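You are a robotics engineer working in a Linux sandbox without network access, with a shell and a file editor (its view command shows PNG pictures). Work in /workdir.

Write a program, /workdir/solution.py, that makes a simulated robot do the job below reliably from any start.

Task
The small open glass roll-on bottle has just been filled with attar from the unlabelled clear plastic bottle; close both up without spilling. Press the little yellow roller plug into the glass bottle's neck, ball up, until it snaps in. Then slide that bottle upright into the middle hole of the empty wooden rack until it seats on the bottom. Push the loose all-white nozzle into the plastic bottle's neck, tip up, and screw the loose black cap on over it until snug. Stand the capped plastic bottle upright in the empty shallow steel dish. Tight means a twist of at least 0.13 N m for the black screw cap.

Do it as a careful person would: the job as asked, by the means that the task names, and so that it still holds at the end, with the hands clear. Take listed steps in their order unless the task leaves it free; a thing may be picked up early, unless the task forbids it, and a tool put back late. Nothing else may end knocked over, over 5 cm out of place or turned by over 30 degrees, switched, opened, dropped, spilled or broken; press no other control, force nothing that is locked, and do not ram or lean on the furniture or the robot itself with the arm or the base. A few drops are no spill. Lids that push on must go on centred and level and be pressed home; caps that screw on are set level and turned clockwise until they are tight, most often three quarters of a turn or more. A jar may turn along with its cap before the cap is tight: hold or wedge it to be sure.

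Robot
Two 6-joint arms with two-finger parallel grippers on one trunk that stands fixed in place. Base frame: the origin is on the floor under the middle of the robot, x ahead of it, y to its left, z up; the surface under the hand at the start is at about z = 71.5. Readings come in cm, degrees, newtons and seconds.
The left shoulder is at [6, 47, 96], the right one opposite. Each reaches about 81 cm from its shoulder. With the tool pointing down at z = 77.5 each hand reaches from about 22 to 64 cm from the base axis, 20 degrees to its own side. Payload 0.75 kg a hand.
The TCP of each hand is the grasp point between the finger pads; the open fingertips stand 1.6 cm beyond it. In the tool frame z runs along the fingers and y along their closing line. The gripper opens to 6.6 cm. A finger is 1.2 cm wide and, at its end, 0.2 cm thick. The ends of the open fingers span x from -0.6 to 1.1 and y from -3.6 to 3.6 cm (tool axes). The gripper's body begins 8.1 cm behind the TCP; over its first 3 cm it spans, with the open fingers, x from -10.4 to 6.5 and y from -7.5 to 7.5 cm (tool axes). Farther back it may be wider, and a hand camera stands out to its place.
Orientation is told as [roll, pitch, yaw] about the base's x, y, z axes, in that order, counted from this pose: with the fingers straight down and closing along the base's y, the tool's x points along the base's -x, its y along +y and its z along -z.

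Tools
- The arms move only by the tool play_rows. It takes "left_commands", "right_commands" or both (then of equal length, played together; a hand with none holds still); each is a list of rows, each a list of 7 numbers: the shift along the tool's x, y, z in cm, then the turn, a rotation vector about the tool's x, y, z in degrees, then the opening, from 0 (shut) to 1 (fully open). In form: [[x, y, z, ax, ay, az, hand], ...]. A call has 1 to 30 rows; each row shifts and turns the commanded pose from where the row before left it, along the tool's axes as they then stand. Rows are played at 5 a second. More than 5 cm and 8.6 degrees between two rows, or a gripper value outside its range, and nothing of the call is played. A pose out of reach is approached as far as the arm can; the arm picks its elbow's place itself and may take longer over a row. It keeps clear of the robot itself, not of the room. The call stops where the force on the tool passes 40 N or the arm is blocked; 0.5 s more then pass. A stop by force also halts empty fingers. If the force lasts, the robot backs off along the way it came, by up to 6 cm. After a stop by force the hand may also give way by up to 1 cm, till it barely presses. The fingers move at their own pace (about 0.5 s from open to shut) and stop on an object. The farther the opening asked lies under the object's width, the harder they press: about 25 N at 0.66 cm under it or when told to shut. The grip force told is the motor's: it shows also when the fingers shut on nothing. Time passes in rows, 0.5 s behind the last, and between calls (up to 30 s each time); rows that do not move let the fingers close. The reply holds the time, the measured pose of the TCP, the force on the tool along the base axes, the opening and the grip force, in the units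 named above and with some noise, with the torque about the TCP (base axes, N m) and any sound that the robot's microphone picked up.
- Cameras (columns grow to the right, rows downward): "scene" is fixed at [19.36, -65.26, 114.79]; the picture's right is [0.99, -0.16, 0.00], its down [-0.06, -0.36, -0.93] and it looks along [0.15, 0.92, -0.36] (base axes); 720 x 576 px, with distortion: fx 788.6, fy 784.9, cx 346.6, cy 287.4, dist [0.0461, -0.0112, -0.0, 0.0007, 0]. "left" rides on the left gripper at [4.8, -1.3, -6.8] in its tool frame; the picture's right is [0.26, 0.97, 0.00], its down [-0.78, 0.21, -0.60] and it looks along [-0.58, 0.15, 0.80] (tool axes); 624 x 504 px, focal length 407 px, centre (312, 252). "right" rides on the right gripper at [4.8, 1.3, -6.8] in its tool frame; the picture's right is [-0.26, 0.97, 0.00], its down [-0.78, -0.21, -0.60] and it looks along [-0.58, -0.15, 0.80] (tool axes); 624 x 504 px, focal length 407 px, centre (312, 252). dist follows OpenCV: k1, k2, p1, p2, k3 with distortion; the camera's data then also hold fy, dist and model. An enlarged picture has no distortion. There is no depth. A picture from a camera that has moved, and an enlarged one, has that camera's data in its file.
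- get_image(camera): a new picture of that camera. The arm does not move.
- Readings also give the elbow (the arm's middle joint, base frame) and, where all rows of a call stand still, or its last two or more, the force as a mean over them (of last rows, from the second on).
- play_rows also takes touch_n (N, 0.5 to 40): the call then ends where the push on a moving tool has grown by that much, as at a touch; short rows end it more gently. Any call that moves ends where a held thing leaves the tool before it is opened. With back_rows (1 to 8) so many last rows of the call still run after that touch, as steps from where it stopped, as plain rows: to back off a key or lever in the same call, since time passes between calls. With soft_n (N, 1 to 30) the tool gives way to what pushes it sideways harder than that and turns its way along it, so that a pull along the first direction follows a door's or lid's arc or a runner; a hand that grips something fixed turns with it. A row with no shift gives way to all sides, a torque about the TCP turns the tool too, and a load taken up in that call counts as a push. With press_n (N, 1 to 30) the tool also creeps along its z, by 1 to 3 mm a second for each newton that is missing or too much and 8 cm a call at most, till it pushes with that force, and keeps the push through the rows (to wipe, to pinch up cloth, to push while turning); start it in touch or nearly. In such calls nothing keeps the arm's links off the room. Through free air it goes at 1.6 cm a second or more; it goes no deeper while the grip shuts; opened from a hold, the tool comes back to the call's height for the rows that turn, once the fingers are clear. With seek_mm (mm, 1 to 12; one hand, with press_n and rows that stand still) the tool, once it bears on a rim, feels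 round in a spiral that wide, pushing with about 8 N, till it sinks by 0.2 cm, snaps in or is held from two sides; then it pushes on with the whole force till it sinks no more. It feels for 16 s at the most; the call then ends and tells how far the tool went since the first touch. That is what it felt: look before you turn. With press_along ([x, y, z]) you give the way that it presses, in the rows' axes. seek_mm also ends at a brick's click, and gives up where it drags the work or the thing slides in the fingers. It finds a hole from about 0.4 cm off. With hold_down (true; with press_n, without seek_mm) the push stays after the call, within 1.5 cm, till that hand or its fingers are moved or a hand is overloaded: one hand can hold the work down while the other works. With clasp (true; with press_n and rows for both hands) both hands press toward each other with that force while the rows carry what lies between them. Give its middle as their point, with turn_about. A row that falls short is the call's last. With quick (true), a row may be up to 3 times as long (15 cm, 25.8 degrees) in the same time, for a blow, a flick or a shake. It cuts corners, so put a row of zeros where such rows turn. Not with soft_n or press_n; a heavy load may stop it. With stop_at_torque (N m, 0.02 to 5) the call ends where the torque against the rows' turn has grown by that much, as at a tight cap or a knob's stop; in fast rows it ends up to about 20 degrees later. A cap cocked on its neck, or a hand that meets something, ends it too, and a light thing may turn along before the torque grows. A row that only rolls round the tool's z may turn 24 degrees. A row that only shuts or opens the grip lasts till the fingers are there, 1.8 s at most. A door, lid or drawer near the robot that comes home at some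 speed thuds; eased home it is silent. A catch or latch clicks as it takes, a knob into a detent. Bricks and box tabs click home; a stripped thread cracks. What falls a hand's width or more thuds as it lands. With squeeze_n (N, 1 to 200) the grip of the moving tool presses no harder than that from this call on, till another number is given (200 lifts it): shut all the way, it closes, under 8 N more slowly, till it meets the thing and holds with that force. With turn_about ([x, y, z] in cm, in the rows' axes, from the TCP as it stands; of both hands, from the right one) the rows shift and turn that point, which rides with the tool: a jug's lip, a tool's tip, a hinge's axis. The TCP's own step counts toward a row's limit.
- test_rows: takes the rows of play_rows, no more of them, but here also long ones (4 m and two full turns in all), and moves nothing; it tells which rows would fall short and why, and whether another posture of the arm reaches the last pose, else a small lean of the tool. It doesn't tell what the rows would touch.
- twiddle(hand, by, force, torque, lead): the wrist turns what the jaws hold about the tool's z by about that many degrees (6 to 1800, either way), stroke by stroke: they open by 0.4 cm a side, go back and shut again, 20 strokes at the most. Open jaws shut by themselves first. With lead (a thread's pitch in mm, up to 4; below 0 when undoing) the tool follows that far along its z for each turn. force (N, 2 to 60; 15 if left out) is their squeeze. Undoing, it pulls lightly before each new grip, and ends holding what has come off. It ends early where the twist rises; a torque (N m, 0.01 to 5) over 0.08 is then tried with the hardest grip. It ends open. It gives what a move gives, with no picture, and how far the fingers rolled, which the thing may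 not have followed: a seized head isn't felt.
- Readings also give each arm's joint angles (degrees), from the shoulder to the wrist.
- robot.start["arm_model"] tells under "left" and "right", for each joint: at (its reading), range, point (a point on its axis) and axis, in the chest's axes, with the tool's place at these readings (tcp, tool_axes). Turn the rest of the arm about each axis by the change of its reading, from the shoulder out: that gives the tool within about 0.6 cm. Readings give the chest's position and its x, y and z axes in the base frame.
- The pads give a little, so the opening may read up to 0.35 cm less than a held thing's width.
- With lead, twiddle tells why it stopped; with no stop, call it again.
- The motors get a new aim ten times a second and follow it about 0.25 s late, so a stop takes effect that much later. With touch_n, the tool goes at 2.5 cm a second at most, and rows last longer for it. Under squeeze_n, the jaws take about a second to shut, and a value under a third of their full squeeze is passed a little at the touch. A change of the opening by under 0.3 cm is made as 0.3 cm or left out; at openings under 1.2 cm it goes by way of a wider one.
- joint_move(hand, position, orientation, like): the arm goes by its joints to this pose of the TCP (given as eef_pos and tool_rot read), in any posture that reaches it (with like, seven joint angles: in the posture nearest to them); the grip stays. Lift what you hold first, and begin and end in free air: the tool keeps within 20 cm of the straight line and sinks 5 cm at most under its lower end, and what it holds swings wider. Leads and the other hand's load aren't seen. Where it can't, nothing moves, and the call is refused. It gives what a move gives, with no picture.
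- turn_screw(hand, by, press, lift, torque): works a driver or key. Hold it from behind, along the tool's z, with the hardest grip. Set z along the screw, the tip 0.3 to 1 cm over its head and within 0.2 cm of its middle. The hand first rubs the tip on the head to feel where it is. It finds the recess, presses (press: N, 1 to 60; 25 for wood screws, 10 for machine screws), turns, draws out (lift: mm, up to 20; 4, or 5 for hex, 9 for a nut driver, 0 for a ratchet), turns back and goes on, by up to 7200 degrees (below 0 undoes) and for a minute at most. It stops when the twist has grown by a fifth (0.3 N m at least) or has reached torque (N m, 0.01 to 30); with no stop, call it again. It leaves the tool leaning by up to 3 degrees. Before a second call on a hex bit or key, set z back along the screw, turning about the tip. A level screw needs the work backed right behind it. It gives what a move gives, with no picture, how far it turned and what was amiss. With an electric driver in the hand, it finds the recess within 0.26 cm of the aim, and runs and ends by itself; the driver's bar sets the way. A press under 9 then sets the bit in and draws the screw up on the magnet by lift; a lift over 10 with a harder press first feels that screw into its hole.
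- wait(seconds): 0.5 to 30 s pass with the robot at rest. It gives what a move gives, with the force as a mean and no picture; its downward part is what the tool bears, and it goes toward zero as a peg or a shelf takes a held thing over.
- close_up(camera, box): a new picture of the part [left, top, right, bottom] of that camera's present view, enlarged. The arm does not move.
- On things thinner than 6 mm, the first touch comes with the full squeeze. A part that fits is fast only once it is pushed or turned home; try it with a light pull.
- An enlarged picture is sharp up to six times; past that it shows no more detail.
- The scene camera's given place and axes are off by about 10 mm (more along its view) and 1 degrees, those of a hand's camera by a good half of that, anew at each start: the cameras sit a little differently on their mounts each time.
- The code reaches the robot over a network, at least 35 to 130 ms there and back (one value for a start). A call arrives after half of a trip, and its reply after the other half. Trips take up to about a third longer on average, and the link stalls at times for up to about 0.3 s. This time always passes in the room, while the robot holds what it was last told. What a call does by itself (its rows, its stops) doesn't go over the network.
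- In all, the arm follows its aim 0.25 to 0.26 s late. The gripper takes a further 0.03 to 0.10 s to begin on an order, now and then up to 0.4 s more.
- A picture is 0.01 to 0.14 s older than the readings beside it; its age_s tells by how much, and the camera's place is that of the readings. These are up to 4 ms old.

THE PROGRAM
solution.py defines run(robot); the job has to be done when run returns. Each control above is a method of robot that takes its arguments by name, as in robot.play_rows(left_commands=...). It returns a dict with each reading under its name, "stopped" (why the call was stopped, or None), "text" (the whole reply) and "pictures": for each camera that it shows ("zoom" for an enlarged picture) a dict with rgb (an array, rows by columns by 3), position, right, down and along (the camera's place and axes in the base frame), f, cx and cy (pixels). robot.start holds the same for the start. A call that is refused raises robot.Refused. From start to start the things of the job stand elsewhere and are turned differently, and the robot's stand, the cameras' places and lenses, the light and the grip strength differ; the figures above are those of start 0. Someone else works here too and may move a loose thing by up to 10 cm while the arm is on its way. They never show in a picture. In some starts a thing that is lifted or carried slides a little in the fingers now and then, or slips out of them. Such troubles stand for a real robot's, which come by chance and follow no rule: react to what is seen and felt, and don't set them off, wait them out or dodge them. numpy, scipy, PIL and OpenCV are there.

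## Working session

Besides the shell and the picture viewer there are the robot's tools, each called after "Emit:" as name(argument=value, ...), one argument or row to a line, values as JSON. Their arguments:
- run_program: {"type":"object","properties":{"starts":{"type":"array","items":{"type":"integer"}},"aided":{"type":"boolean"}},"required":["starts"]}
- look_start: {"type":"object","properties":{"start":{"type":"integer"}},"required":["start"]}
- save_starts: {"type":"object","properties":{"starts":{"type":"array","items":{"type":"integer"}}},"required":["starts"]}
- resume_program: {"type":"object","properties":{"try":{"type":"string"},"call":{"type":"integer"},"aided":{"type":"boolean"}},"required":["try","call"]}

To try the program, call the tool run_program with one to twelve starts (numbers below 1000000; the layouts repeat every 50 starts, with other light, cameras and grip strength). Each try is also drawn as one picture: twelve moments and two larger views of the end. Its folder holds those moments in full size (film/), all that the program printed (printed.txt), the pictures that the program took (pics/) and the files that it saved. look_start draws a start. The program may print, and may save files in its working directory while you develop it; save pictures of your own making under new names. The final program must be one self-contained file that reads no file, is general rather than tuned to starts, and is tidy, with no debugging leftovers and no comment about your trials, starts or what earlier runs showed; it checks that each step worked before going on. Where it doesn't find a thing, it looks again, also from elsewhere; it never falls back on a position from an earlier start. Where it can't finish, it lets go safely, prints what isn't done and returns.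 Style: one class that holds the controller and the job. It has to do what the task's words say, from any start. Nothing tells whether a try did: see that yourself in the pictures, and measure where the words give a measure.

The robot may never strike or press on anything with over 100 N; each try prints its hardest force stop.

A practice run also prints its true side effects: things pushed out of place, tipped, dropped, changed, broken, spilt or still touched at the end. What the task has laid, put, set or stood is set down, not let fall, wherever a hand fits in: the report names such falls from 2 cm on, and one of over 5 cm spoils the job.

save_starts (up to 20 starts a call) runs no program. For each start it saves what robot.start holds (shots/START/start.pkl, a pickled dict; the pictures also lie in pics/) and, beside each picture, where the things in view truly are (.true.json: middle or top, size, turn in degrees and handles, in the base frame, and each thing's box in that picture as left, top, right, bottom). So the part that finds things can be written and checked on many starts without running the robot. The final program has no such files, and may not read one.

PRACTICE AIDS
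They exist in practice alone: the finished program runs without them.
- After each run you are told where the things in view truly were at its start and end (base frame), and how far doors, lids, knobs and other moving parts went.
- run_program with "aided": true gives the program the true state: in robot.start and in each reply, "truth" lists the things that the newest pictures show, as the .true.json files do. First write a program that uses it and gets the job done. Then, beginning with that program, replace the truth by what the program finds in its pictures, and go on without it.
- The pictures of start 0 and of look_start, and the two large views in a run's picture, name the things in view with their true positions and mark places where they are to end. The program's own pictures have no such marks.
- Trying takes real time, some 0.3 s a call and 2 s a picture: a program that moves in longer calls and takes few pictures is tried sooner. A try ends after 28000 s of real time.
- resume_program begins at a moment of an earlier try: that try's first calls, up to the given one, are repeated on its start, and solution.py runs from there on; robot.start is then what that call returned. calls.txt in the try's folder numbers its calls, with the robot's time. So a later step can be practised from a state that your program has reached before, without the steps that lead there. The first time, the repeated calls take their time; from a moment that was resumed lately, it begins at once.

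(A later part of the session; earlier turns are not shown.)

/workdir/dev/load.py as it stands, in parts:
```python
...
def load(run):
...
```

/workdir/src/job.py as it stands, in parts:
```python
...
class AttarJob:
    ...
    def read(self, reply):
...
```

View /workdir/m1.png

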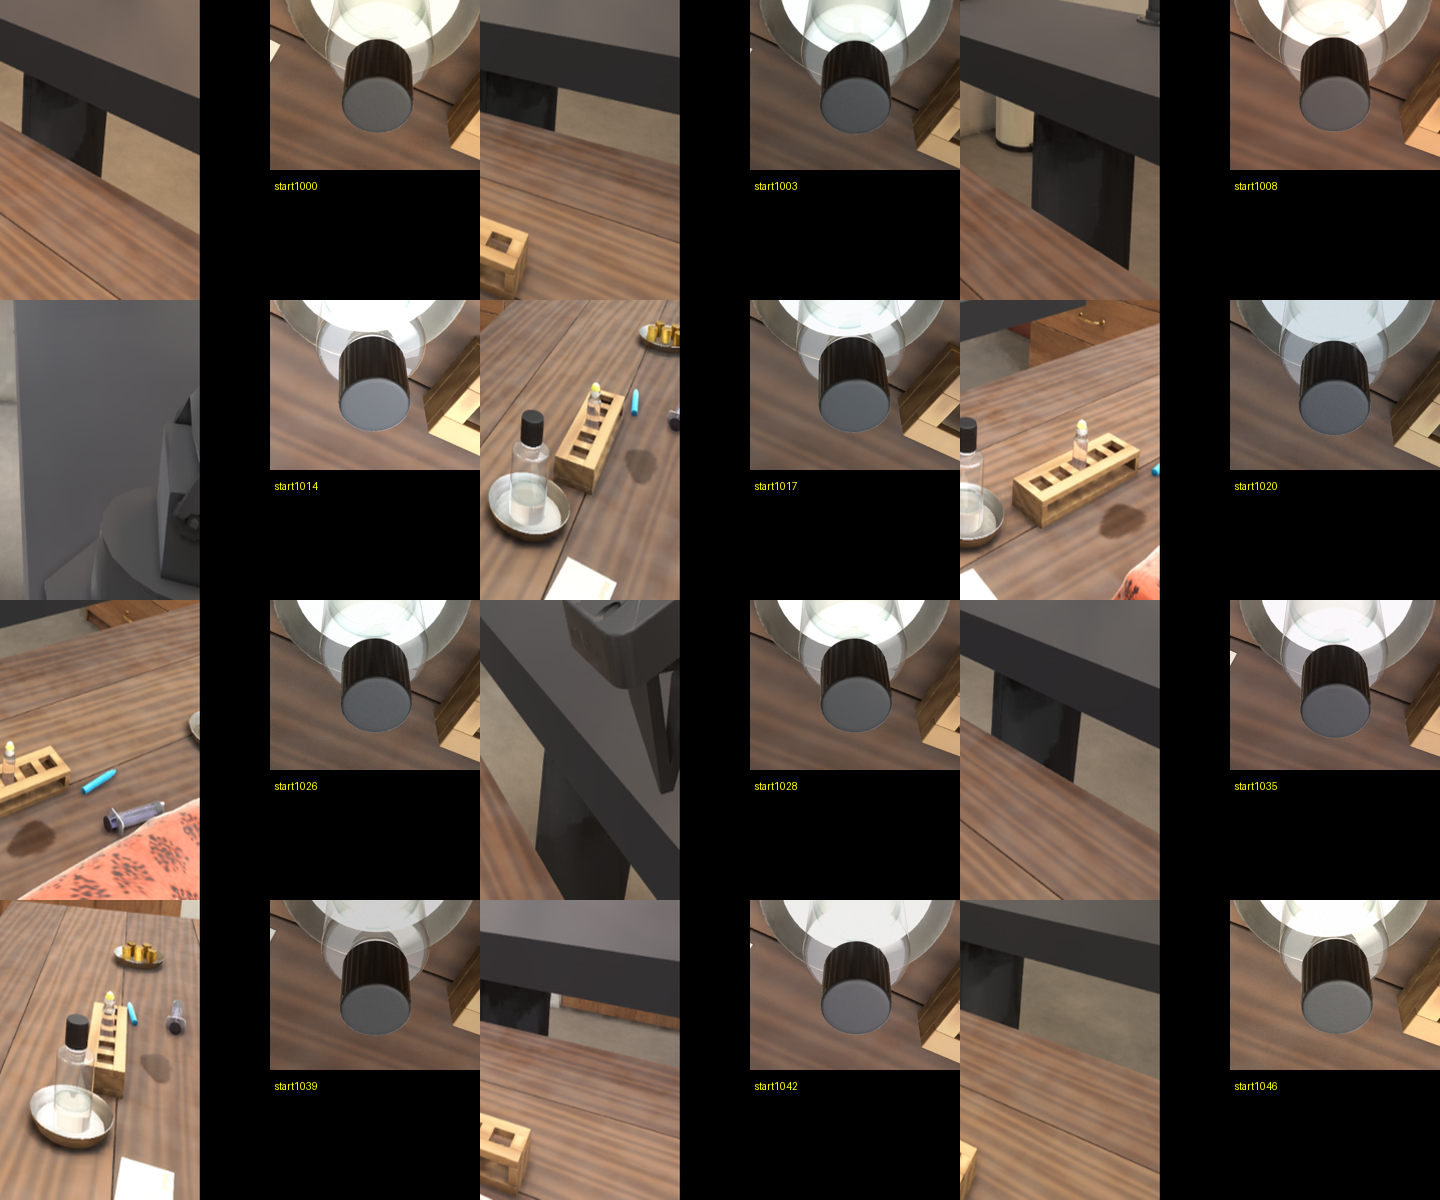

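```bash
cd /workdir/dev; cat > u4.py <<'E'
# tightening: wrist twist readings, true turn of the cap on its bottle, and the wrist's reading when it turns free
import pickle,glob,re,sys,numpy as np
for d in sorted(sum((glob.glob('/workdir/runs/%s_*'%b) for b in sys.argv[1:]),[])):
    D=pickle.load(open(d+'/log.pkl','rb'));txt=open(d+'/o.txt').read()
    part=txt[txt.rindex(' steady '):];part=part[:part.index('play ease')] if ' regrip ' not in part[:part.index('dish_plastic')] else part[:part.index('dish_plastic')]
    rows=[(int(a),float(b)) for a,b in re.findall(r'^#(\d+) \S+ +play roll .* Mz(\S+)',part,re.M)]
    rel=[]
    for i,m in rows:
        T={t['name']:t for t in D['log'][i-1][2].get('truth',[])}
        c,b=T.get('black screw cap'),T.get('plain plastic bottle')
        key=[k for k in (c or {}) if 'turn' in k or 'yaw' in k]
        rel.append(None if not(c and b) else (c[key[0]]-b[key[0]]))
    r0=next((r for r in rel if r is not None),None)
    free=[float(x) for x in re.findall(r'play roll (?!.*hold).* Mz(\S+)',txt)]
    print(d[-8:],'n',len(rows),'Mz',[m for _,m in rows][-6:],'cap on bottle',[None if r is None else int((r0-r+180)%360-180) for r in rel][-6:],'free',free[:2])
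E
python3 u4.py 056 057
```

```text
start369 n 7 Mz [0.26, 0.17, 0.24, 0.33, 0.24, 0.57] cap on bottle [3, 6, 9, 12, 15, 17] free [-0.07, -0.06]
start371 n 4 Mz [0.22, 0.35, 0.32, 0.4] cap on bottle [0, 3, 6, 7] free [-0.07, -0.05]
start372 n 7 Mz [0.18, 0.22, 0.31, 0.27, 0.33, 0.41] cap on bottle [2, 4, 7, 10, 13, 14] free [-0.06, -0.08]
start373 n 6 Mz [0.19, 0.2, 0.31, 0.3, 0.26, 0.48] cap on bottle [0, 2, 5, 8, 11, 12] free [-0.02, -0.06]
start375 n 7 Mz [0.22, 0.27, 0.29, 0.32, 0.31, 0.39] cap on bottle [3, 6, 9, 12, 14, 16] free [-0.02, -0.02]
start377 n 6 Mz [0.27, 0.25, 0.34, 0.26, 0.32, 0.52] cap on bottle [0, 3, 6, 9, 12, 14] free [-0.03, -0.03]
start379 n 6 Mz [0.31, 0.33, 0.29, 0.36, 0.33, 0.47] cap on bottle [0, 4, 6, 9, 12, 14] free [-0.03, 0.01]
start380 n 9 Mz [0.2, 0.2, 0.24, 0.25, 0.33, 0.43] cap on bottle [7, 8, 9, 12, 15, 16] free [-0.01, -0.01]
start381 n 8 Mz [0.32, 0.32, 0.29, 0.35, 0.33, 0.49] cap on bottle [6, 8, 10, 14, 14, 14] free [-0.01, -0.02]
start384 n 6 Mz [0.2, 0.21, 0.27, 0.3, 0.27, 0.45] cap on bottle [0, 3, 6, 9, 12, 14] free [0.01, 0.01]
start386 n 7 Mz [0.23, 0.24, 0.31, 0.29, 0.29, 0.63] cap on bottle [3, 6, 9, 12, 15, 15] free [-0.0, 0.01]
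start387 n 6 Mz [0.26, 0.27, 0.3, 0.28, 0.29, 0.42] cap on bottle [0, 3, 6, 8, 12, 14] free [-0.01, -0.0]
start401 n 7 Mz [0.24, 0.27, 0.3, 0.24, 0.26, 0.49] cap on bottle [2, 3, 6, 9, 12, 14] free [0.01, 0.0]
start402 n 9 Mz [0.27, 0.32, 0.35, 0.31, 0.39, 0.44] cap on bottle [9, 11, 15, 16, 16, 16] free [-0.04, -0.04]
start405 n 6 Mz [0.17, 0.18, 0.31, 0.25, 0.28, 0.49] cap on bottle [0, 3, 6, 8, 11, 12] free [-0.04, -0.06]
start407 n 11 Mz [0.28, 0.32, 0.29, 0.27, 0.42, 0.51] cap on bottle [14, 16, 16, 16, 16, 17] free [-0.04, -0.07]
start410 n 9 Mz [0.31, 0.26, 0.32, 0.25, 0.39, 0.44] cap on bottle [7, 10, 13, 16, 15, 15] free [0.0, 0.03]
start413 n 7 Mz [0.26, 0.28, 0.24, 0.25, 0.44, 0.47] cap on bottle [2, 4, 7, 10, 12, 12] free [0.03, 0.03]
start438 n 11 Mz [0.26, 0.26, 0.32, 0.25, 0.32, 0.42] cap on bottle [12, 15, 15, 15, 15, 16] free [-0.01, 0.01]
start440 n 7 Mz [0.15, 0.28, 0.29, 0.28, 0.34, 0.39] cap on bottle [3, 5, 8, 11, 14, 17] free [0.06, 0.02]
start443 n 7 Mz [0.18, 0.34, 0.23, 0.37, 0.26, 0.48] cap on bottle [4, 6, 9, 12, 15, 16] free [0.01, -0.03]
start444 n 10 Mz [0.22, 0.26, 0.25, 0.29, 0.36, 0.44] cap on bottle [8, 11, 13, 13, 13, 14] free [-0.02, -0.09]
start448 n 8 Mz [0.2, 0.24, 0.24, 0.27, 0.37, 0.57] cap on bottle [6, 9, 12, 15, 17, 18] free [-0.01, -0.01]
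start449 n 7 Mz [0.21, 0.27, 0.31, 0.29, 0.31, 0.51] cap on bottle [2, 5, 8, 10, 13, 15] free [0.01, -0.06]
```

Emit:
run_program(
  starts=[1104,1109,1111,1112,1115,1116,1118,1124,1132,1141,1145,1147],
)

```text
start 1104: the program ran to its end; ended at 565 s after 476 calls; force stops 0; side effects: none; picture: runs/059_start1104/film.png
truly, at the start (base frame, cm): roller plug middle [38.0, 6.0, 72.3], turned -90.0 degrees; roll-on bottle middle [29.4, -10.9, 74.8], turned 150.0 degrees; third rack hole top [48.0, 6.0, 72.3], turned -90.0 degrees; plain plastic bottle middle [35.5, -10.7, 76.1], turned 174.0 degrees; steel drip dish middle [44.5, -11.0, 72.4], turned -90.0 degrees; small glass beaker middle [54.0, -33.0, 74.4], turned -90.0 degrees; tester card middle [53.0, -19.0, 71.5], turned -95.0 degrees; black screw cap middle [33.0, -16.0, 72.8], turned -90.0 degrees; sponge middle [56.0, -44.5, 72.8]; small steel funnel middle [64.0, -28.5, 73.5], turned -90.0 degrees; atomiser button middle [74.0, -34.0, 81.3], slid to -0.0 (shut 0.0, open 0.6); white nozzle middle [33.0, 10.0, 72.6], turned -90.0 degrees; rose water atomiser middle [74.0, -34.0, 75.8], turned -90.0 degrees; bottle rack middle [48.0, 6.0, 73.0], turned -90.0 degrees; kitchen scale middle [58.5, -60.5, 72.4], turned -90.0 degrees; felt pen middle [51.4, 21.1, 71.9], turned 8.0 degrees
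truly, at the end (base frame, cm): roller plug middle [47.9, 6.0, 78.9], turned -72.0 degrees; roll-on bottle middle [47.9, 6.0, 75.6], turned -124.0 degrees; third rack hole top [48.0, 6.0, 72.3], turned -90.0 degrees; plain plastic bottle middle [44.3, -11.2, 76.5], turned 21.0 degrees; steel drip dish middle [44.5, -11.0, 72.4], turned -90.0 degrees; tester card middle [31.0, -55.0, 71.5], turned -90.0 degrees; small glass beaker middle [54.0, -33.0, 74.4], turned -90.0 degrees; sponge middle [56.0, -44.5, 72.8]; black screw cap middle [44.3, -11.2, 81.2], turned 164.0 degrees; felt pen middle [51.4, 21.1, 71.9], turned 8.0 degrees; kitchen scale tare button middle [49.9, -66.0, 73.4], slid to -0.0 (shut 0.0, open 0.2); tester card middle [53.0, -19.0, 71.5], turned -95.0 degrees; kitchen scale middle [58.5, -60.5, 72.4], turned -90.0 degrees; syringe middle [58.5, 22.2, 72.4], turned -96.0 degrees; syringe plunger middle [58.4, 20.4, 72.4], slid to -0.0 (shut 0.0, open 5.8)
truly, parts that move: atomiser button slides from 0 (shut) to 6 (open) mm: -0 at the start, -0 to -0 on the way, -0 at the end; syringe plunger slides from 0 (shut) to 58 (open) mm: -0 at the start, -0 to -0 on the way, -0 at the end; kitchen scale tare button slides from 0 (shut) to 2 (open) mm: -0 at the start, -0 to -0 on the way, -0 at the end

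start 1109: the program ran to its end; ended at 1049 s after 856 calls; force stops 0; side effects: musk bottle/nozzle on the floor; picture: runs/059_start1109/film.png
truly, at the start (base frame, cm): roller plug middle [43.0, 6.0, 72.3], turned -90.0 degrees; roll-on bottle middle [30.9, -7.5, 74.8], turned 120.0 degrees; third rack hole top [53.0, 6.0, 72.3], turned -90.0 degrees; plain plastic bottle middle [35.1, -1.5, 76.1], turned -76.0 degrees; steel drip dish middle [48.9, -13.4, 72.4], turned 172.0 degrees; black screw cap middle [38.0, -16.0, 72.8], turned -90.0 degrees; white nozzle middle [38.0, 10.0, 72.6], turned -90.0 degrees; tester card middle [58.0, -19.0, 71.5], turned -95.0 degrees; bottle rack middle [53.0, 6.0, 73.0], turned -90.0 degrees; felt pen middle [56.4, 21.1, 71.9], turned 8.0 degrees; small glass beaker middle [59.0, -33.0, 74.4], turned -90.0 degrees
truly, at the end (base frame, cm): roller plug middle [53.0, 6.0, 78.9], turned 95.0 degrees; roll-on bottle middle [53.0, 6.0, 75.6], turned 138.0 degrees; third rack hole top [53.0, 6.0, 72.3], turned -90.0 degrees; plain plastic bottle middle [33.5, -0.9, 76.1], turned -78.0 degrees; steel drip dish middle [48.9, -13.4, 72.4], turned 172.0 degrees; tester card middle [36.0, -55.0, 71.5], turned -90.0 degrees; gold cap middle [55.0, 45.2, 73.0], turned -90.0 degrees; black screw cap middle [38.0, -16.0, 72.8], turned -90.0 degrees; steel cap dish middle [57.5, 46.0, 72.3], turned -90.0 degrees; small glass beaker middle [59.0, -33.0, 74.4], turned -90.0 degrees; sponge middle [61.0, -44.5, 72.8]; felt pen middle [56.4, 21.1, 71.9], turned 8.0 degrees
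truly, parts that move: syringe plunger slides from 0 (shut) to 58 (open) mm: -0 at the start, -0 to -0 on the way, -0 at the end; kitchen scale tare button slides from 0 (shut) to 2 (open) mm: -0 at the start, -0 to -0 on the way, -0 at the end
Trouble: the glass bottle slipped from the fingers.
Trouble: the nozzle wasn't gripped properly.
Trouble: the nozzle isn't to be seen.
Trouble: the nozzle isn't to be seen.
Trouble: the nozzle isn't to be seen.
Trouble: the nozzle isn't to be seen.
Not done: pressing the nozzle in, screwing the cap on, tightening the cap, standing the bottle in the dish.

start 1111: the program ran to its end; ended at 511 s after 428 calls; force stops 0; side effects: none; picture: runs/059_start1111/film.png
truly, at the start (base frame, cm): roller plug middle [38.0, 16.0, 72.3], turned -90.0 degrees; roll-on bottle middle [33.5, 13.5, 74.8], turned -149.0 degrees; third rack hole top [48.0, 16.0, 72.3], turned -90.0 degrees; plain plastic bottle middle [25.3, 10.5, 76.1], turned 165.0 degrees; steel drip dish middle [44.5, -1.0, 72.4], turned -90.0 degrees; black screw cap middle [33.0, -6.0, 72.8], turned -90.0 degrees; white nozzle middle [33.0, 20.0, 72.6], turned -90.0 degrees; bottle rack middle [48.0, 16.0, 73.0], turned -90.0 degrees; tester card middle [53.0, -9.0, 71.5], turned -95.0 degrees; felt pen middle [51.4, 31.1, 71.9], turned 8.0 degrees; small glass beaker middle [54.0, -23.0, 74.4], turned -90.0 degrees; syringe plunger middle [58.4, 30.3, 72.4], slid to -0.0 (shut 0.0, open 5.8); syringe middle [58.6, 32.2, 72.4], turned -96.0 degrees; small steel funnel middle [64.0, -18.5, 73.5], turned -90.0 degrees
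truly, at the end (base frame, cm): roller plug middle [48.0, 16.0, 78.9], turned 37.0 degrees; roll-on bottle middle [48.0, 16.0, 75.6], turned -120.0 degrees; third rack hole top [48.0, 16.0, 72.3], turned -90.0 degrees; plain plastic bottle middle [44.4, -1.3, 76.5], turned -24.0 degrees; steel drip dish middle [44.5, -1.0, 72.4], turned -90.0 degrees; tester card middle [31.0, -45.0, 71.5], turned -90.0 degrees; kitchen scale tare button middle [49.9, -56.0, 73.4], slid to -0.0 (shut 0.0, open 0.2); felt pen middle [51.4, 31.1, 71.9], turned 8.0 degrees; sponge middle [56.0, -34.5, 72.8]; small glass beaker middle [54.0, -23.0, 74.4], turned -90.0 degrees; kitchen scale middle [58.5, -50.5, 72.4], turned -90.0 degrees; syringe middle [58.6, 32.2, 72.4], turned -96.0 degrees; bottle rack middle [48.0, 16.0, 73.0], turned -90.0 degrees; syringe plunger middle [58.4, 30.3, 72.4], slid to -0.0 (shut 0.0, open 5.8)
truly, parts that move: syringe plunger slides from 0 (shut) to 58 (open) mm: -0 at the start, -0 to -0 on the way, -0 at the end; kitchen scale tare button slides from 0 (shut) to 2 (open) mm: -0 at the start, -0 to -0 on the way, -0 at the end; atomiser button slides from 0 (shut) to 6 (open) mm: -0 at the start, -0 to -0 on the way, -0 at the end

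start 1112: the program ran to its end; ended at 573 s after 459 calls; force stops 0; side effects: none; picture: runs/059_start1112/film.png
truly, at the start (base frame, cm): roller plug middle [38.0, 11.0, 72.3], turned -90.0 degrees; roll-on bottle middle [38.1, 2.7, 74.8], turned 174.0 degrees; third rack hole top [48.0, 11.0, 72.3], turned -90.0 degrees; plain plastic bottle middle [24.5, -11.1, 76.1], turned -129.0 degrees; steel drip dish middle [44.5, -6.0, 72.4], turned -90.0 degrees; black screw cap middle [33.0, -11.0, 72.8], turned -90.0 degrees; white nozzle middle [33.0, 15.0, 72.6], turned -90.0 degrees; bottle rack middle [48.0, 11.0, 73.0], turned -90.0 degrees; tester card middle [53.0, -14.0, 71.5], turned -95.0 degrees; small glass beaker middle [54.0, -28.0, 74.4], turned -90.0 degrees; felt pen middle [51.4, 26.1, 71.9], turned 8.0 degrees
truly, at the end (base frame, cm): roller plug middle [48.0, 10.9, 78.9], turned -113.0 degrees; roll-on bottle middle [48.0, 10.9, 75.6], turned -158.0 degrees; third rack hole top [48.0, 11.0, 72.3], turned -90.0 degrees; plain plastic bottle middle [44.4, -6.3, 76.5], turned 6.0 degrees; steel drip dish middle [44.5, -6.0, 72.4], turned -90.0 degrees; tester card middle [31.0, -50.0, 71.5], turned -90.0 degrees; sponge middle [56.0, -39.5, 72.8]; small glass beaker middle [54.0, -28.0, 74.4], turned -90.0 degrees; kitchen scale tare button middle [49.9, -61.0, 73.4], slid to -0.0 (shut 0.0, open 0.2); felt pen middle [51.4, 26.1, 71.9], turned 8.0 degrees; kitchen scale middle [58.5, -55.5, 72.4], turned -90.0 degrees; black screw cap middle [44.4, -6.3, 81.3], turned 164.0 degrees; syringe middle [58.6, 27.2, 72.4], turned -96.0 degrees; syringe plunger middle [58.4, 25.3, 72.4], slid to -0.0 (shut 0.0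, open 5.8); bottle rack middle [48.0, 11.0, 73.0], turned -90.0 degrees
truly, parts that move: kitchen scale tare button slides from 0 (shut) to 2 (open) mm: -0 at the start, -0 to -0 on the way, -0 at the end; syringe plunger slides from 0 (shut) to 58 (open) mm: -0 at the start, -0 to -0 on the way, -0 at the end

start 1115: the program ran to its end; ended at 541 s after 450 calls; force stops 0; side effects: none; picture: runs/059_start1115/film.png
truly, at the start (base frame, cm): roller plug middle [38.0, 6.0, 72.3], turned -90.0 degrees; roll-on bottle middle [24.8, 11.9, 74.8], turned -84.0 degrees; third rack hole top [48.0, 6.0, 72.3], turned -90.0 degrees; plain plastic bottle middle [26.4, -4.5, 76.1], turned -24.0 degrees; steel drip dish middle [44.5, -11.0, 72.4], turned -90.0 degrees; black screw cap middle [33.0, -16.0, 72.8], turned -90.0 degrees; tester card middle [53.0, -19.0, 71.5], turned -95.0 degrees; white nozzle middle [33.0, 10.0, 72.6], turned -90.0 degrees; bottle rack middle [48.0, 6.0, 73.0], turned -90.0 degrees; small glass beaker middle [54.0, -33.0, 74.4], turned -90.0 degrees; small steel funnel middle [64.0, -28.5, 73.5], turned -90.0 degrees; felt pen middle [51.4, 21.1, 71.9], turned 8.0 degrees
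truly, at the end (base frame, cm): roller plug middle [47.8, 6.2, 78.9], turned -10.0 degrees; roll-on bottle middle [47.8, 6.2, 75.6], turned 11.0 degrees; third rack hole top [48.0, 6.1, 72.3], turned -90.0 degrees; plain plastic bottle middle [44.5, -11.4, 76.5], turned -146.0 degrees; steel drip dish middle [44.5, -11.0, 72.4], turned -90.0 degrees; tester card middle [31.0, -55.0, 71.5], turned -90.0 degrees; small glass beaker middle [54.0, -33.0, 74.4], turned -90.0 degrees; sponge middle [56.0, -44.5, 72.8]; black screw cap middle [44.5, -11.4, 81.3], turned 173.0 degrees; felt pen middle [51.4, 21.1, 71.9], turned 8.0 degrees; tester card middle [53.0, -19.0, 71.5], turned -95.0 degrees; kitchen scale middle [58.5, -60.5, 72.4], turned -90.0 degrees; syringe middle [58.5, 22.2, 72.4], turned -96.0 degrees; syringe plunger middle [58.4, 20.4, 72.4], slid to -0.0 (shut 0.0, open 5.8)
truly, parts that move: syringe plunger slides from 0 (shut) to 58 (open) mm: -0 at the start, -0 to -0 on the way, -0 at the end; kitchen scale tare button slides from 0 (shut) to 2 (open) mm: -0 at the start, -0 to -0 on the way, -0 at the end

start 1116: the program ran to its end; ended at 603 s after 471 calls; force stops 0; side effects: none; picture: runs/059_start1116/film.png
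truly, at the start (base frame, cm): roller plug middle [38.0, 11.0, 72.3], turned -90.0 degrees; roll-on bottle middle [20.6, -2.3, 74.8], turned 57.0 degrees; third rack hole top [48.0, 11.0, 72.3], turned -90.0 degrees; plain plastic bottle middle [26.4, 6.7, 76.1], turned -23.0 degrees; steel drip dish middle [43.6, -16.5, 72.4], turned 74.0 degrees; black screw cap middle [33.0, -11.0, 72.8], turned -90.0 degrees; tester card middle [53.0, -14.0, 71.5], turned -95.0 degrees; small glass beaker middle [54.0, -28.0, 74.4], turned -90.0 degrees; white nozzle middle [33.0, 15.0, 72.6], turned -90.0 degrees; small steel funnel middle [64.0, -23.5, 73.5], turned -90.0 degrees; bottle rack middle [48.0, 11.0, 73.0], turned -90.0 degrees; sponge middle [56.0, -39.5, 72.8]; atomiser button middle [74.0, -29.0, 81.3], slid to -0.0 (shut 0.0, open 0.6); felt pen middle [51.4, 26.1, 71.9], turned 8.0 degrees; tester card middle [31.0, -50.0, 71.5], turned -90.0 degrees; rose water atomiser middle [74.0, -29.0, 75.8], turned -90.0 degrees
truly, at the end (base frame, cm): roller plug middle [48.0, 11.2, 78.9], turned 173.0 degrees; roll-on bottle middle [48.0, 11.2, 75.6], turned -77.0 degrees; third rack hole top [48.0, 11.0, 72.3], turned -90.0 degrees; plain plastic bottle middle [43.6, -16.4, 76.5], turned 131.0 degrees; steel drip dish middle [43.6, -16.5, 72.4], turned 74.0 degrees; tester card middle [31.0, -50.0, 71.5], turned -90.0 degrees; black screw cap middle [43.6, -16.4, 81.2], turned 165.0 degrees; sponge middle [56.0, -39.5, 72.8]; small glass beaker middle [54.0, -28.0, 74.4], turned -90.0 degrees; kitchen scale tare button middle [49.9, -61.0, 73.4], slid to -0.0 (shut 0.0, open 0.2); felt pen middle [51.4, 26.1, 71.9], turned 8.0 degrees; kitchen scale middle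 [58.5, -55.5, 72.4], turned -90.0 degrees; syringe middle [58.6, 27.2, 72.4], turned -96.0 degrees; syringe plunger middle [58.4, 25.3, 72.4], slid to -0.0 (shut 0.0, open 5.8); bottle rack middle [48.0, 11.0, 73.0], turned -90.0 degrees
truly, parts that move: atomiser button slides from 0 (shut) to 6 (open) mm: -0 at the start, -0 to -0 on the way, -0 at the end; syringe plunger slides from 0 (shut) to 58 (open) mm: -0 at the start, -0 to -0 on the way, -0 at the end; kitchen scale tare button slides from 0 (shut) to 2 (open) mm: -0 at the start, -0 to -0 on the way, -0 at the end

start 1118: the program ran to its end; ended at 614 s after 485 calls; force stops 0; side effects: none; picture: runs/059_start1118/film.png
truly, at the start (base frame, cm): roller plug middle [43.0, 11.0, 72.3], turned -90.0 degrees; roll-on bottle middle [45.2, 1.6, 74.8], turned 128.0 degrees; third rack hole top [53.0, 11.0, 72.3], turned -90.0 degrees; plain plastic bottle middle [29.7, -13.1, 76.1], turned 154.0 degrees; steel drip dish middle [49.5, -6.0, 72.4], turned -90.0 degrees; black screw cap middle [38.0, -11.0, 72.8], turned -90.0 degrees; white nozzle middle [38.0, 15.0, 72.6], turned -90.0 degrees; tester card middle [58.0, -14.0, 71.5], turned -95.0 degrees; bottle rack middle [53.0, 11.0, 73.0], turned -90.0 degrees; small glass beaker middle [59.0, -28.0, 74.4], turned -90.0 degrees
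truly, at the end (base frame, cm): roller plug middle [52.8, 11.0, 78.9], turned -58.0 degrees; roll-on bottle middle [52.8, 11.0, 75.6], turned 136.0 degrees; third rack hole top [53.0, 11.0, 72.3], turned -90.0 degrees; plain plastic bottle middle [49.4, -6.0, 76.5], turned 20.0 degrees; steel drip dish middle [49.5, -6.0, 72.4], turned -90.0 degrees; tester card middle [36.0, -50.0, 71.5], turned -90.0 degrees; kitchen scale tare button middle [54.9, -61.0, 73.4], slid to -0.0 (shut 0.0, open 0.2); small glass beaker middle [59.0, -28.0, 74.4], turned -90.0 degrees; sponge middle [61.0, -39.5, 72.8]; felt pen middle [56.4, 26.1, 71.9], turned 8.0 degrees; black screw cap middle [49.4, -6.0, 81.2], turned 173.0 degrees
truly, parts that move: syringe plunger slides from 0 (shut) to 58 (open) mm: -0 at the start, -0 to -0 on the way, -0 at the end; kitchen scale tare button slides from 0 (shut) to 2 (open) mm: -0 at the start, -0 to -0 on the way, -0 at the end

start 1124: the program ran to its end; ended at 572 s after 492 calls; force stops 0; side effects: none; picture: runs/059_start1124/film.png
truly, at the start (base frame, cm): roller plug middle [43.0, 11.0, 72.3], turned -90.0 degrees; roll-on bottle middle [33.1, -5.6, 74.8], turned -93.0 degrees; third rack hole top [53.0, 11.0, 72.3], turned -90.0 degrees; plain plastic bottle middle [31.5, -13.9, 76.1], turned -165.0 degrees; steel drip dish middle [49.5, -6.0, 72.4], turned -90.0 degrees; white nozzle middle [38.0, 15.0, 72.6], turned -90.0 degrees; black screw cap middle [38.0, -11.0, 72.8], turned -90.0 degrees; bottle rack middle [53.0, 11.0, 73.0], turned -90.0 degrees; felt pen middle [56.4, 26.1, 71.9], turned 8.0 degrees; tester card middle [58.0, -14.0, 71.5], turned -95.0 degrees; small glass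 beaker middle [59.0, -28.0, 74.4], turned -90.0 degrees; syringe plunger middle [63.4, 25.4, 72.4], slid to -0.0 (shut 0.0, open 5.8); syringe middle [63.5, 27.2, 72.4], turned -96.0 degrees
truly, at the end (base frame, cm): roller plug middle [53.1, 10.9, 78.9], turned -83.0 degrees; roll-on bottle middle [53.1, 10.9, 75.6], turned -62.0 degrees; third rack hole top [53.1, 11.0, 72.3], turned -90.0 degrees; plain plastic bottle middle [49.3, -6.2, 76.5], turned 60.0 degrees; steel drip dish middle [49.5, -6.0, 72.4], turned -90.0 degrees; tester card middle [36.0, -50.0, 71.5], turned -90.0 degrees; small glass beaker middle [59.0, -28.0, 74.4], turned -90.0 degrees; kitchen scale tare button middle [54.9, -61.0, 73.4], slid to -0.0 (shut 0.0, open 0.2); sponge middle [61.0, -39.5, 72.8]; felt pen middle [56.4, 26.1, 71.9], turned 8.0 degrees; black screw cap middle [49.3, -6.2, 81.2], turned 171.0 degrees; kitchen scale middle [63.5, -55.5, 72.4], turned -90.0 degrees
truly, parts that move: syringe plunger slides from 0 (shut) to 58 (open) mm: -0 at the start, -0 to -0 on the way, -0 at the end; kitchen scale tare button slides from 0 (shut) to 2 (open) mm: -0 at the start, -0 to -0 on the way, -0 at the end

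start 1132: the program ran to its end; ended at 709 s after 567 calls; force stops 0; side effects: none; picture: runs/059_start1132/film.png
truly, at the start (base frame, cm): roller plug middle [38.0, 11.0, 72.3], turned -90.0 degrees; roll-on bottle middle [24.9, 1.5, 74.8], turned -141.0 degrees; third rack hole top [48.0, 11.0, 72.3], turned -90.0 degrees; plain plastic bottle middle [31.1, -17.4, 76.1], turned -58.0 degrees; steel drip dish middle [44.5, -6.0, 72.4], turned -90.0 degrees; white nozzle middle [33.0, 15.0, 72.6], turned -90.0 degrees; bottle rack middle [48.0, 11.0, 73.0], turned -90.0 degrees; black screw cap middle [33.0, -11.0, 72.8], turned -90.0 degrees; felt pen middle [51.4, 26.1, 71.9], turned 8.0 degrees; syringe plunger middle [58.4, 25.3, 72.4], slid to -0.0 (shut 0.0, open 5.8); small glass beaker middle [54.0, -28.0, 74.4], turned -90.0 degrees; tester card middle [53.0, -14.0, 71.5], turned -95.0 degrees; syringe middle [58.6, 27.2, 72.4], turned -96.0 degrees
truly, at the end (base frame, cm): roller plug middle [47.8, 11.1, 78.9], turned 136.0 degrees; roll-on bottle middle [47.8, 11.1, 75.6], turned 149.0 degrees; third rack hole top [47.9, 11.0, 72.3], turned -90.0 degrees; plain plastic bottle middle [44.3, -6.1, 76.5], turned -175.0 degrees; steel drip dish middle [44.5, -6.0, 72.4], turned -90.0 degrees; tester card middle [31.0, -50.0, 71.5], turned -90.0 degrees; sponge middle [56.0, -39.5, 72.8]; small glass beaker middle [54.0, -28.0, 74.4], turned -90.0 degrees; felt pen middle [51.4, 26.1, 71.9], turned 8.0 degrees; kitchen scale middle [58.5, -55.5, 72.4], turned -90.0 degrees; black screw cap middle [44.3, -6.1, 81.2], turned 162.0 degrees; white nozzle middle [44.3, -6.1, 81.1], turned 119.0 degrees; syringe middle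 [58.6, 27.2, 72.4], turned -96.0 degrees; syringe plunger middle [58.4, 25.3, 72.4], slid to -0.0 (shut 0.0, open 5.8); bottle rack middle [47.9, 11.0, 73.0], turned -90.0 degrees
truly, parts that move: syringe plunger slides from 0 (shut) to 58 (open) mm: -0 at the start, -0 to -0 on the way, -0 at the end; kitchen scale tare button slides from 0 (shut) to 2 (open) mm: -0 at the start, -0 to -0 on the way, -0 at the end
Trouble: the plastic bottle slipped from the fingers.

start 1141: the program ran to its end; ended at 576 s after 481 calls; force stops 0; side effects: none; picture: runs/059_start1141/film.png
truly, at the start (base frame, cm): roller plug middle [38.0, 6.0, 72.3], turned -90.0 degrees; roll-on bottle middle [38.4, -1.2, 74.8], turned -159.0 degrees; third rack hole top [48.0, 6.0, 72.3], turned -90.0 degrees; plain plastic bottle middle [29.3, -9.4, 76.1], turned -73.0 degrees; steel drip dish middle [44.5, -11.0, 72.4], turned -90.0 degrees; black screw cap middle [33.0, -16.0, 72.8], turned -90.0 degrees; white nozzle middle [33.0, 10.0, 72.6], turned -90.0 degrees; tester card middle [53.0, -19.0, 71.5], turned -95.0 degrees; bottle rack middle [48.0, 6.0, 73.0], turned -90.0 degrees; small glass beaker middle [54.0, -33.0, 74.4], turned -90.0 degrees
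truly, at the end (base frame, cm): roller plug middle [47.9, 6.0, 78.9], turned -11.0 degrees; roll-on bottle middle [47.9, 6.0, 75.6], turned -134.0 degrees; third rack hole top [47.9, 6.0, 72.3], turned -90.0 degrees; plain plastic bottle middle [44.4, -11.3, 76.5], turned 151.0 degrees; steel drip dish middle [44.5, -11.0, 72.4], turned -90.0 degrees; tester card middle [31.0, -55.0, 71.5], turned -90.0 degrees; small glass beaker middle [54.0, -33.0, 74.4], turned -90.0 degrees; sponge middle [56.0, -44.5, 72.8]; black screw cap middle [44.4, -11.3, 81.2], turned 172.0 degrees; kitchen scale tare button middle [49.9, -66.0, 73.4], slid to -0.0 (shut 0.0, open 0.2); felt pen middle [51.4, 21.1, 71.9], turned 8.0 degrees; tester card middle [53.0, -19.0, 71.5], turned -95.0 degrees; kitchen scale middle [58.5, -60.5, 72.4], turned -90.0 degrees; syringe middle [58.6, 22.2, 72.4], turned -96.0 degrees
truly, parts that move: syringe plunger slides from 0 (shut) to 58 (open) mm: -0 at the start, -0 to -0 on the way, -0 at the end; kitchen scale tare button slides from 0 (shut) to 2 (open) mm: -0 at the start, -0 to -0 on the way, -0 at the end

start 1145: the program ran to its end; ended at 560 s after 479 calls; force stops 0; side effects: none; picture: runs/059_start1145/film.png
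truly, at the start (base frame, cm): roller plug middle [38.0, 6.0, 72.3], turned -90.0 degrees; roll-on bottle middle [38.5, -8.6, 74.8], turned -43.0 degrees; third rack hole top [48.0, 6.0, 72.3], turned -90.0 degrees; plain plastic bottle middle [24.3, -10.1, 76.1], turned -97.0 degrees; steel drip dish middle [43.5, -22.3, 72.4], turned -76.0 degrees; white nozzle middle [33.0, 10.0, 72.6], turned -90.0 degrees; small glass beaker middle [54.0, -33.0, 74.4], turned -90.0 degrees; bottle rack middle [48.0, 6.0, 73.0], turned -90.0 degrees; black screw cap middle [33.0, -16.0, 72.8], turned -90.0 degrees; tester card middle [53.0, -19.0, 71.5], turned -95.0 degrees; sponge middle [56.0, -44.5, 72.8]; felt pen middle [51.4, 21.1, 71.9], turned 8.0 degrees; small steel funnel middle [64.0, -28.5, 73.5], turned -90.0 degrees; atomiser button middle [74.0, -34.0, 81.3], slid to -0.0 (shut 0.0, open 0.6); syringe plunger middle [58.4, 20.3, 72.4], slid to -0.0 (shut 0.0, open 5.8); syringe middle [58.6, 22.2, 72.4], turned -96.0 degrees
truly, at the end (base frame, cm): roller plug middle [47.9, 6.1, 78.9], turned -70.0 degrees; roll-on bottle middle [47.9, 6.1, 75.6], turned -5.0 degrees; third rack hole top [48.0, 6.0, 72.3], turned -90.0 degrees; plain plastic bottle middle [43.2, -22.5, 76.5], turned 14.0 degrees; steel drip dish middle [43.5, -22.3, 72.4], turned -76.0 degrees; tester card middle [31.0, -55.0, 71.5], turned -90.0 degrees; black screw cap middle [43.2, -22.5, 81.2], turned 164.0 degrees; small glass beaker middle [54.0, -33.0, 74.4], turned -90.0 degrees; sponge middle [56.0, -44.5, 72.8]; kitchen scale tare button middle [49.9, -66.0, 73.4], slid to -0.0 (shut 0.0, open 0.2); felt pen middle [51.4, 21.1, 71.9], turned 8.0 degrees; tester card middle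 [53.0, -19.0, 71.5], turned -95.0 degrees; kitchen scale middle [58.5, -60.5, 72.4], turned -90.0 degrees; syringe middle [58.6, 22.2, 72.4], turned -96.0 degrees
truly, parts that move: atomiser button slides from 0 (shut) to 6 (open) mm: -0 at the start, -0 to -0 on the way, -0 at the end; syringe plunger slides from 0 (shut) to 58 (open) mm: -0 at the start, -0 to -0 on the way, -0 at the end; kitchen scale tare button slides from 0 (shut) to 2 (open) mm: -0 at the start, -0 to -0 on the way, -0 at the end

start 1147: the program ran to its end; ended at 525 s after 444 calls; force stops 0; side effects: none; picture: runs/059_start1147/film.png
truly, at the start (base frame, cm): roller plug middle [38.0, 11.0, 72.3], turned -90.0 degrees; roll-on bottle middle [24.5, 5.1, 74.8], turned 13.0 degrees; third rack hole top [48.0, 11.0, 72.3], turned -90.0 degrees; plain plastic bottle middle [31.2, 2.5, 76.1], turned 59.0 degrees; steel drip dish middle [44.3, -5.2, 72.4], turned 175.0 degrees; black screw cap middle [33.0, -11.0, 72.8], turned -90.0 degrees; white nozzle middle [33.0, 15.0, 72.6], turned -90.0 degrees; bottle rack middle [48.0, 11.0, 73.0], turned -90.0 degrees; felt pen middle [51.4, 26.1, 71.9], turned 8.0 degrees; syringe plunger middle [58.4, 25.4, 72.4], slid to -0.0 (shut 0.0, open 5.8); tester card middle [53.0, -14.0, 71.5], turned -95.0 degrees; syringe middle [58.5, 27.2, 72.4], turned -96.0 degrees; small glass beaker middle [54.0, -28.0, 74.4], turned -90.0 degrees; gold cap middle [50.0, 50.2, 73.0], turned -90.0 degrees; gold cap middle [52.5, 51.0, 73.0], turned -90.0 degrees; small steel funnel middle [64.0, -23.5, 73.5], turned -90.0 degrees
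truly, at the end (base frame, cm): roller plug middle [47.9, 11.1, 78.9], turned -71.0 degrees; roll-on bottle middle [47.9, 11.1, 75.6], turned 21.0 degrees; third rack hole top [48.0, 11.0, 72.3], turned -90.0 degrees; plain plastic bottle middle [44.1, -5.3, 76.5], turned -113.0 degrees; steel drip dish middle [44.3, -5.2, 72.4], turned 175.0 degrees; tester card middle [31.0, -50.0, 71.5], turned -90.0 degrees; gold cap middle [50.0, 50.2, 73.0], turned -90.0 degrees; gold cap middle [51.0, 53.1, 73.0], turned -90.0 degrees; gold cap middle [52.5, 51.0, 73.0], turned -90.0 degrees; steel cap dish middle [52.5, 51.0, 72.3], turned -90.0 degrees; gold cap middle [55.0, 50.2, 73.0], turned -90.0 degrees; sponge middle [56.0, -39.5, 72.8]; gold cap middle [54.0, 53.1, 73.0], turned -90.0 degrees; small glass beaker middle [54.0, -28.0, 74.4], turned -90.0 degrees; kitchen scale tare button middle [49.9, -61.0, 73.4], slid to -0.0 (shut 0.0, open 0.2); felt pen middle [51.4, 26.1, 71.9], turned 8.0 degrees
truly, parts that move: syringe plunger slides from 0 (shut) to 58 (open) mm: -0 at the start, -0 to -0 on the way, -0 at the end; kitchen scale tare button slides from 0 (shut) to 2 (open) mm: -0 at the start, -0 to -0 on the way, -0 at the end
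```

View /workdir/runs/059_start1109/film.png

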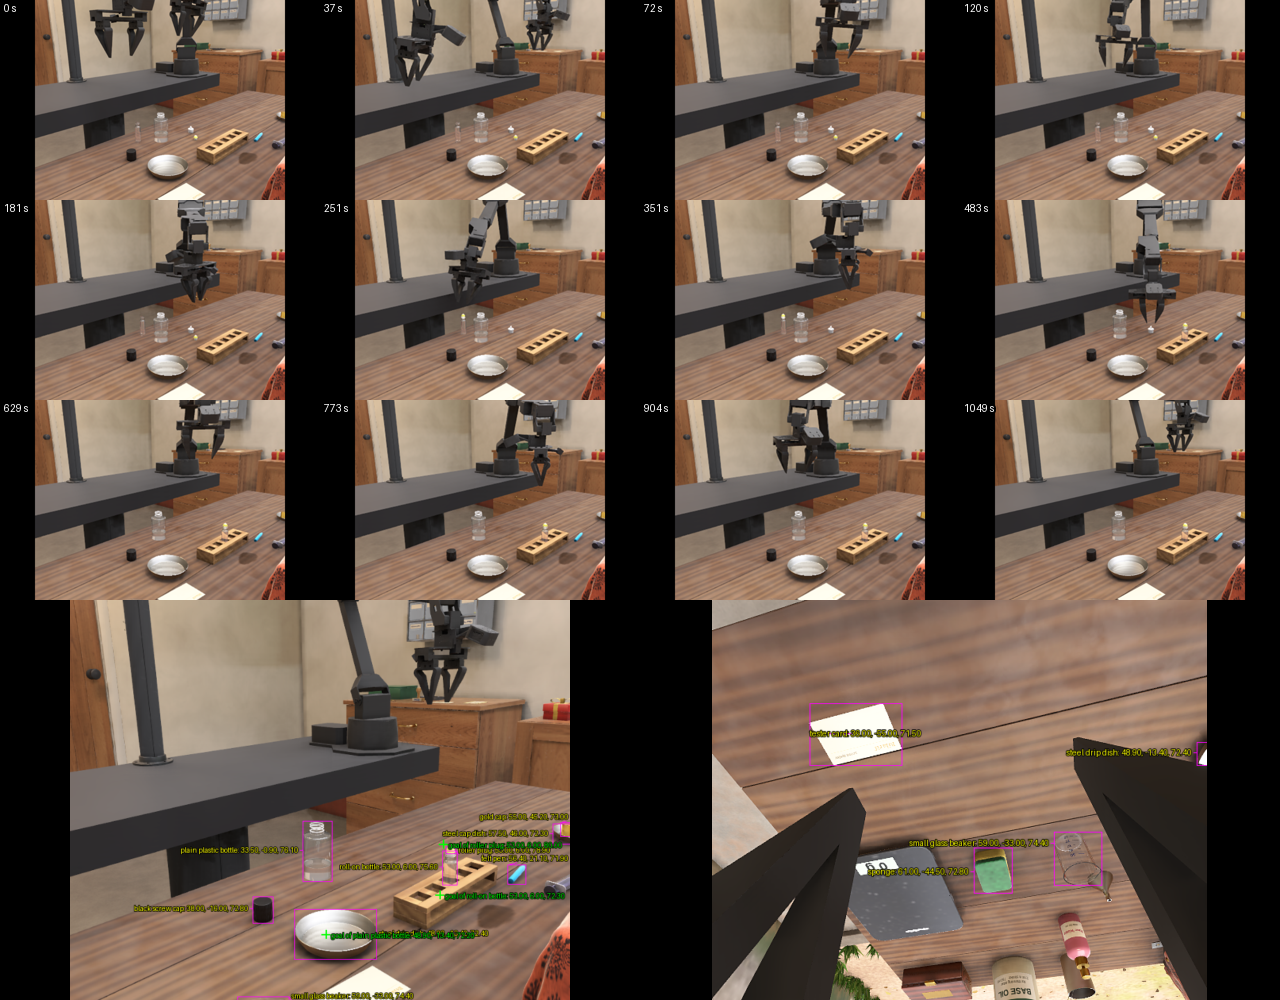

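```bash
cd /workdir; ls runs/059_start1109/pics/*zoom.png | xargs -n1 basename | tr '\n' ' '; echo; awk '$1>=335 && $1<=470 {printf "%s:%s:%s ", $1,$2,substr($4,1,5)}' runs/059_start1109/calls.txt
```

```text
130_zoom.png 134_zoom.png 144_zoom.png 170_zoom.png 173_zoom.png 183_zoom.png 203_zoom.png 225_zoom.png 229_zoom.png 362_zoom.png 365_zoom.png 395_zoom.png 408_zoom.png 411_zoom.png 416_zoom.png 440_zoom.png 444_zoom.png 453_zoom.png 466_zoom.png 481_zoom.png 491_zoom.png 
335:412.7:play_ 336:413.6:play_ 337:414.6:play_ 338:417.5:play_ 339:420.5:play_ 340:421.5:play_ 341:422.4:play_ 342:423.4:play_ 343:424.4:play_ 344:425.3:play_ 345:426.3:play_ 346:428.0:play_ 347:429.0:play_ 348:430.4:play_ 349:431.9:play_ 350:432.7:joint 351:433.7:wait 352:433.8:get_i 353:434.8:wait 354:434.9:close 355:435.7:play_ 356:436.4:play_ 357:437.2:joint 358:438.2:wait 359:438.3:get_i 360:441.7:play_ 361:442.5:joint 362:445.8:play_ 363:446.6:joint 364:447.6:play_ 365:448.6:wait 366:448.7:close 367:449.7:play_ 368:450.8:wait 369:450.8:close 370:451.7:play_ 371:452.7:play_ 372:453.4:play_ 373:454.5:wait 374:454.5:close 375:455.4:play_ 376:456.3:play_ 377:457.4:wait 378:458.1:play_ 379:458.9:play_ 380:460.2:play_ 381:461.2:play_ 382:462.2:play_ 383:463.1:play_ 384:464.1:play_ 385:465.0:play_ 386:466.0:play_ 387:467.1:play_ 388:468.0:play_ 389:469.4:play_ 390:470.4:play_ 391:473.8:play_ 392:474.5:joint 393:477.5:play_ 394:478.3:joint 395:479.2:play_ 396:480.3:wait 397:480.3:close 398:482.1:play_ 399:483.2:wait 400:483.2:close 401:484.0:play_ 402:485.0:play_ 403:485.9:play_ 404:486.7:play_ 405:487.5:play_ 406:488.2:play_ 407:489.0:play_ 408:490.0:wait 409:490.1:close 410:490.9:play_ 411:491.6:play_ 412:492.6:play_ 413:493.7:play_ 414:494.7:play_ 415:495.6:play_ 416:496.7:wait 417:497.5:play_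 418:498.9:play_ 419:501.1:play_ 420:503.0:play_ 421:504.1:wait 422:504.1:close 423:505.7:play_ 424:506.8:play_ 425:507.7:play_ 426:510.8:play_ 427:513.7:play_ 428:516.7:play_ 429:519.7:play_ 430:522.6:play_ 431:525.7:play_ 432:528.7:play_ 433:529.5:play_ 434:530.4:play_ 435:531.5:wait 436:531.5:close 437:532.6:play_ 438:533.5:play_ 439:534.5:play_ 440:537.2:play_ 441:538.2:play_ 442:539.1:play_ 443:540.1:play_ 444:541.1:wait 445:541.2:close 446:542.2:play_ 447:542.9:play_ 448:543.7:play_ 449:544.5:play_ 450:545.2:play_ 451:546.0:play_ 452:546.7:play_ 453:547.5:play_ 454:548.5:play_ 455:549.6:play_ 456:550.6:play_ 457:551.5:play_ 458:552.6:wait 459:553.5:play_ 460:554.5:play_ 461:555.9:play_ 462:556.6:play_ 463:560.0:play_ 464:560.8:joint 465:561.7:play_ 466:565.1:play_ 467:565.9:joint 468:566.9:wait 469:567.0:get_i 470:570.4:play_ 
```

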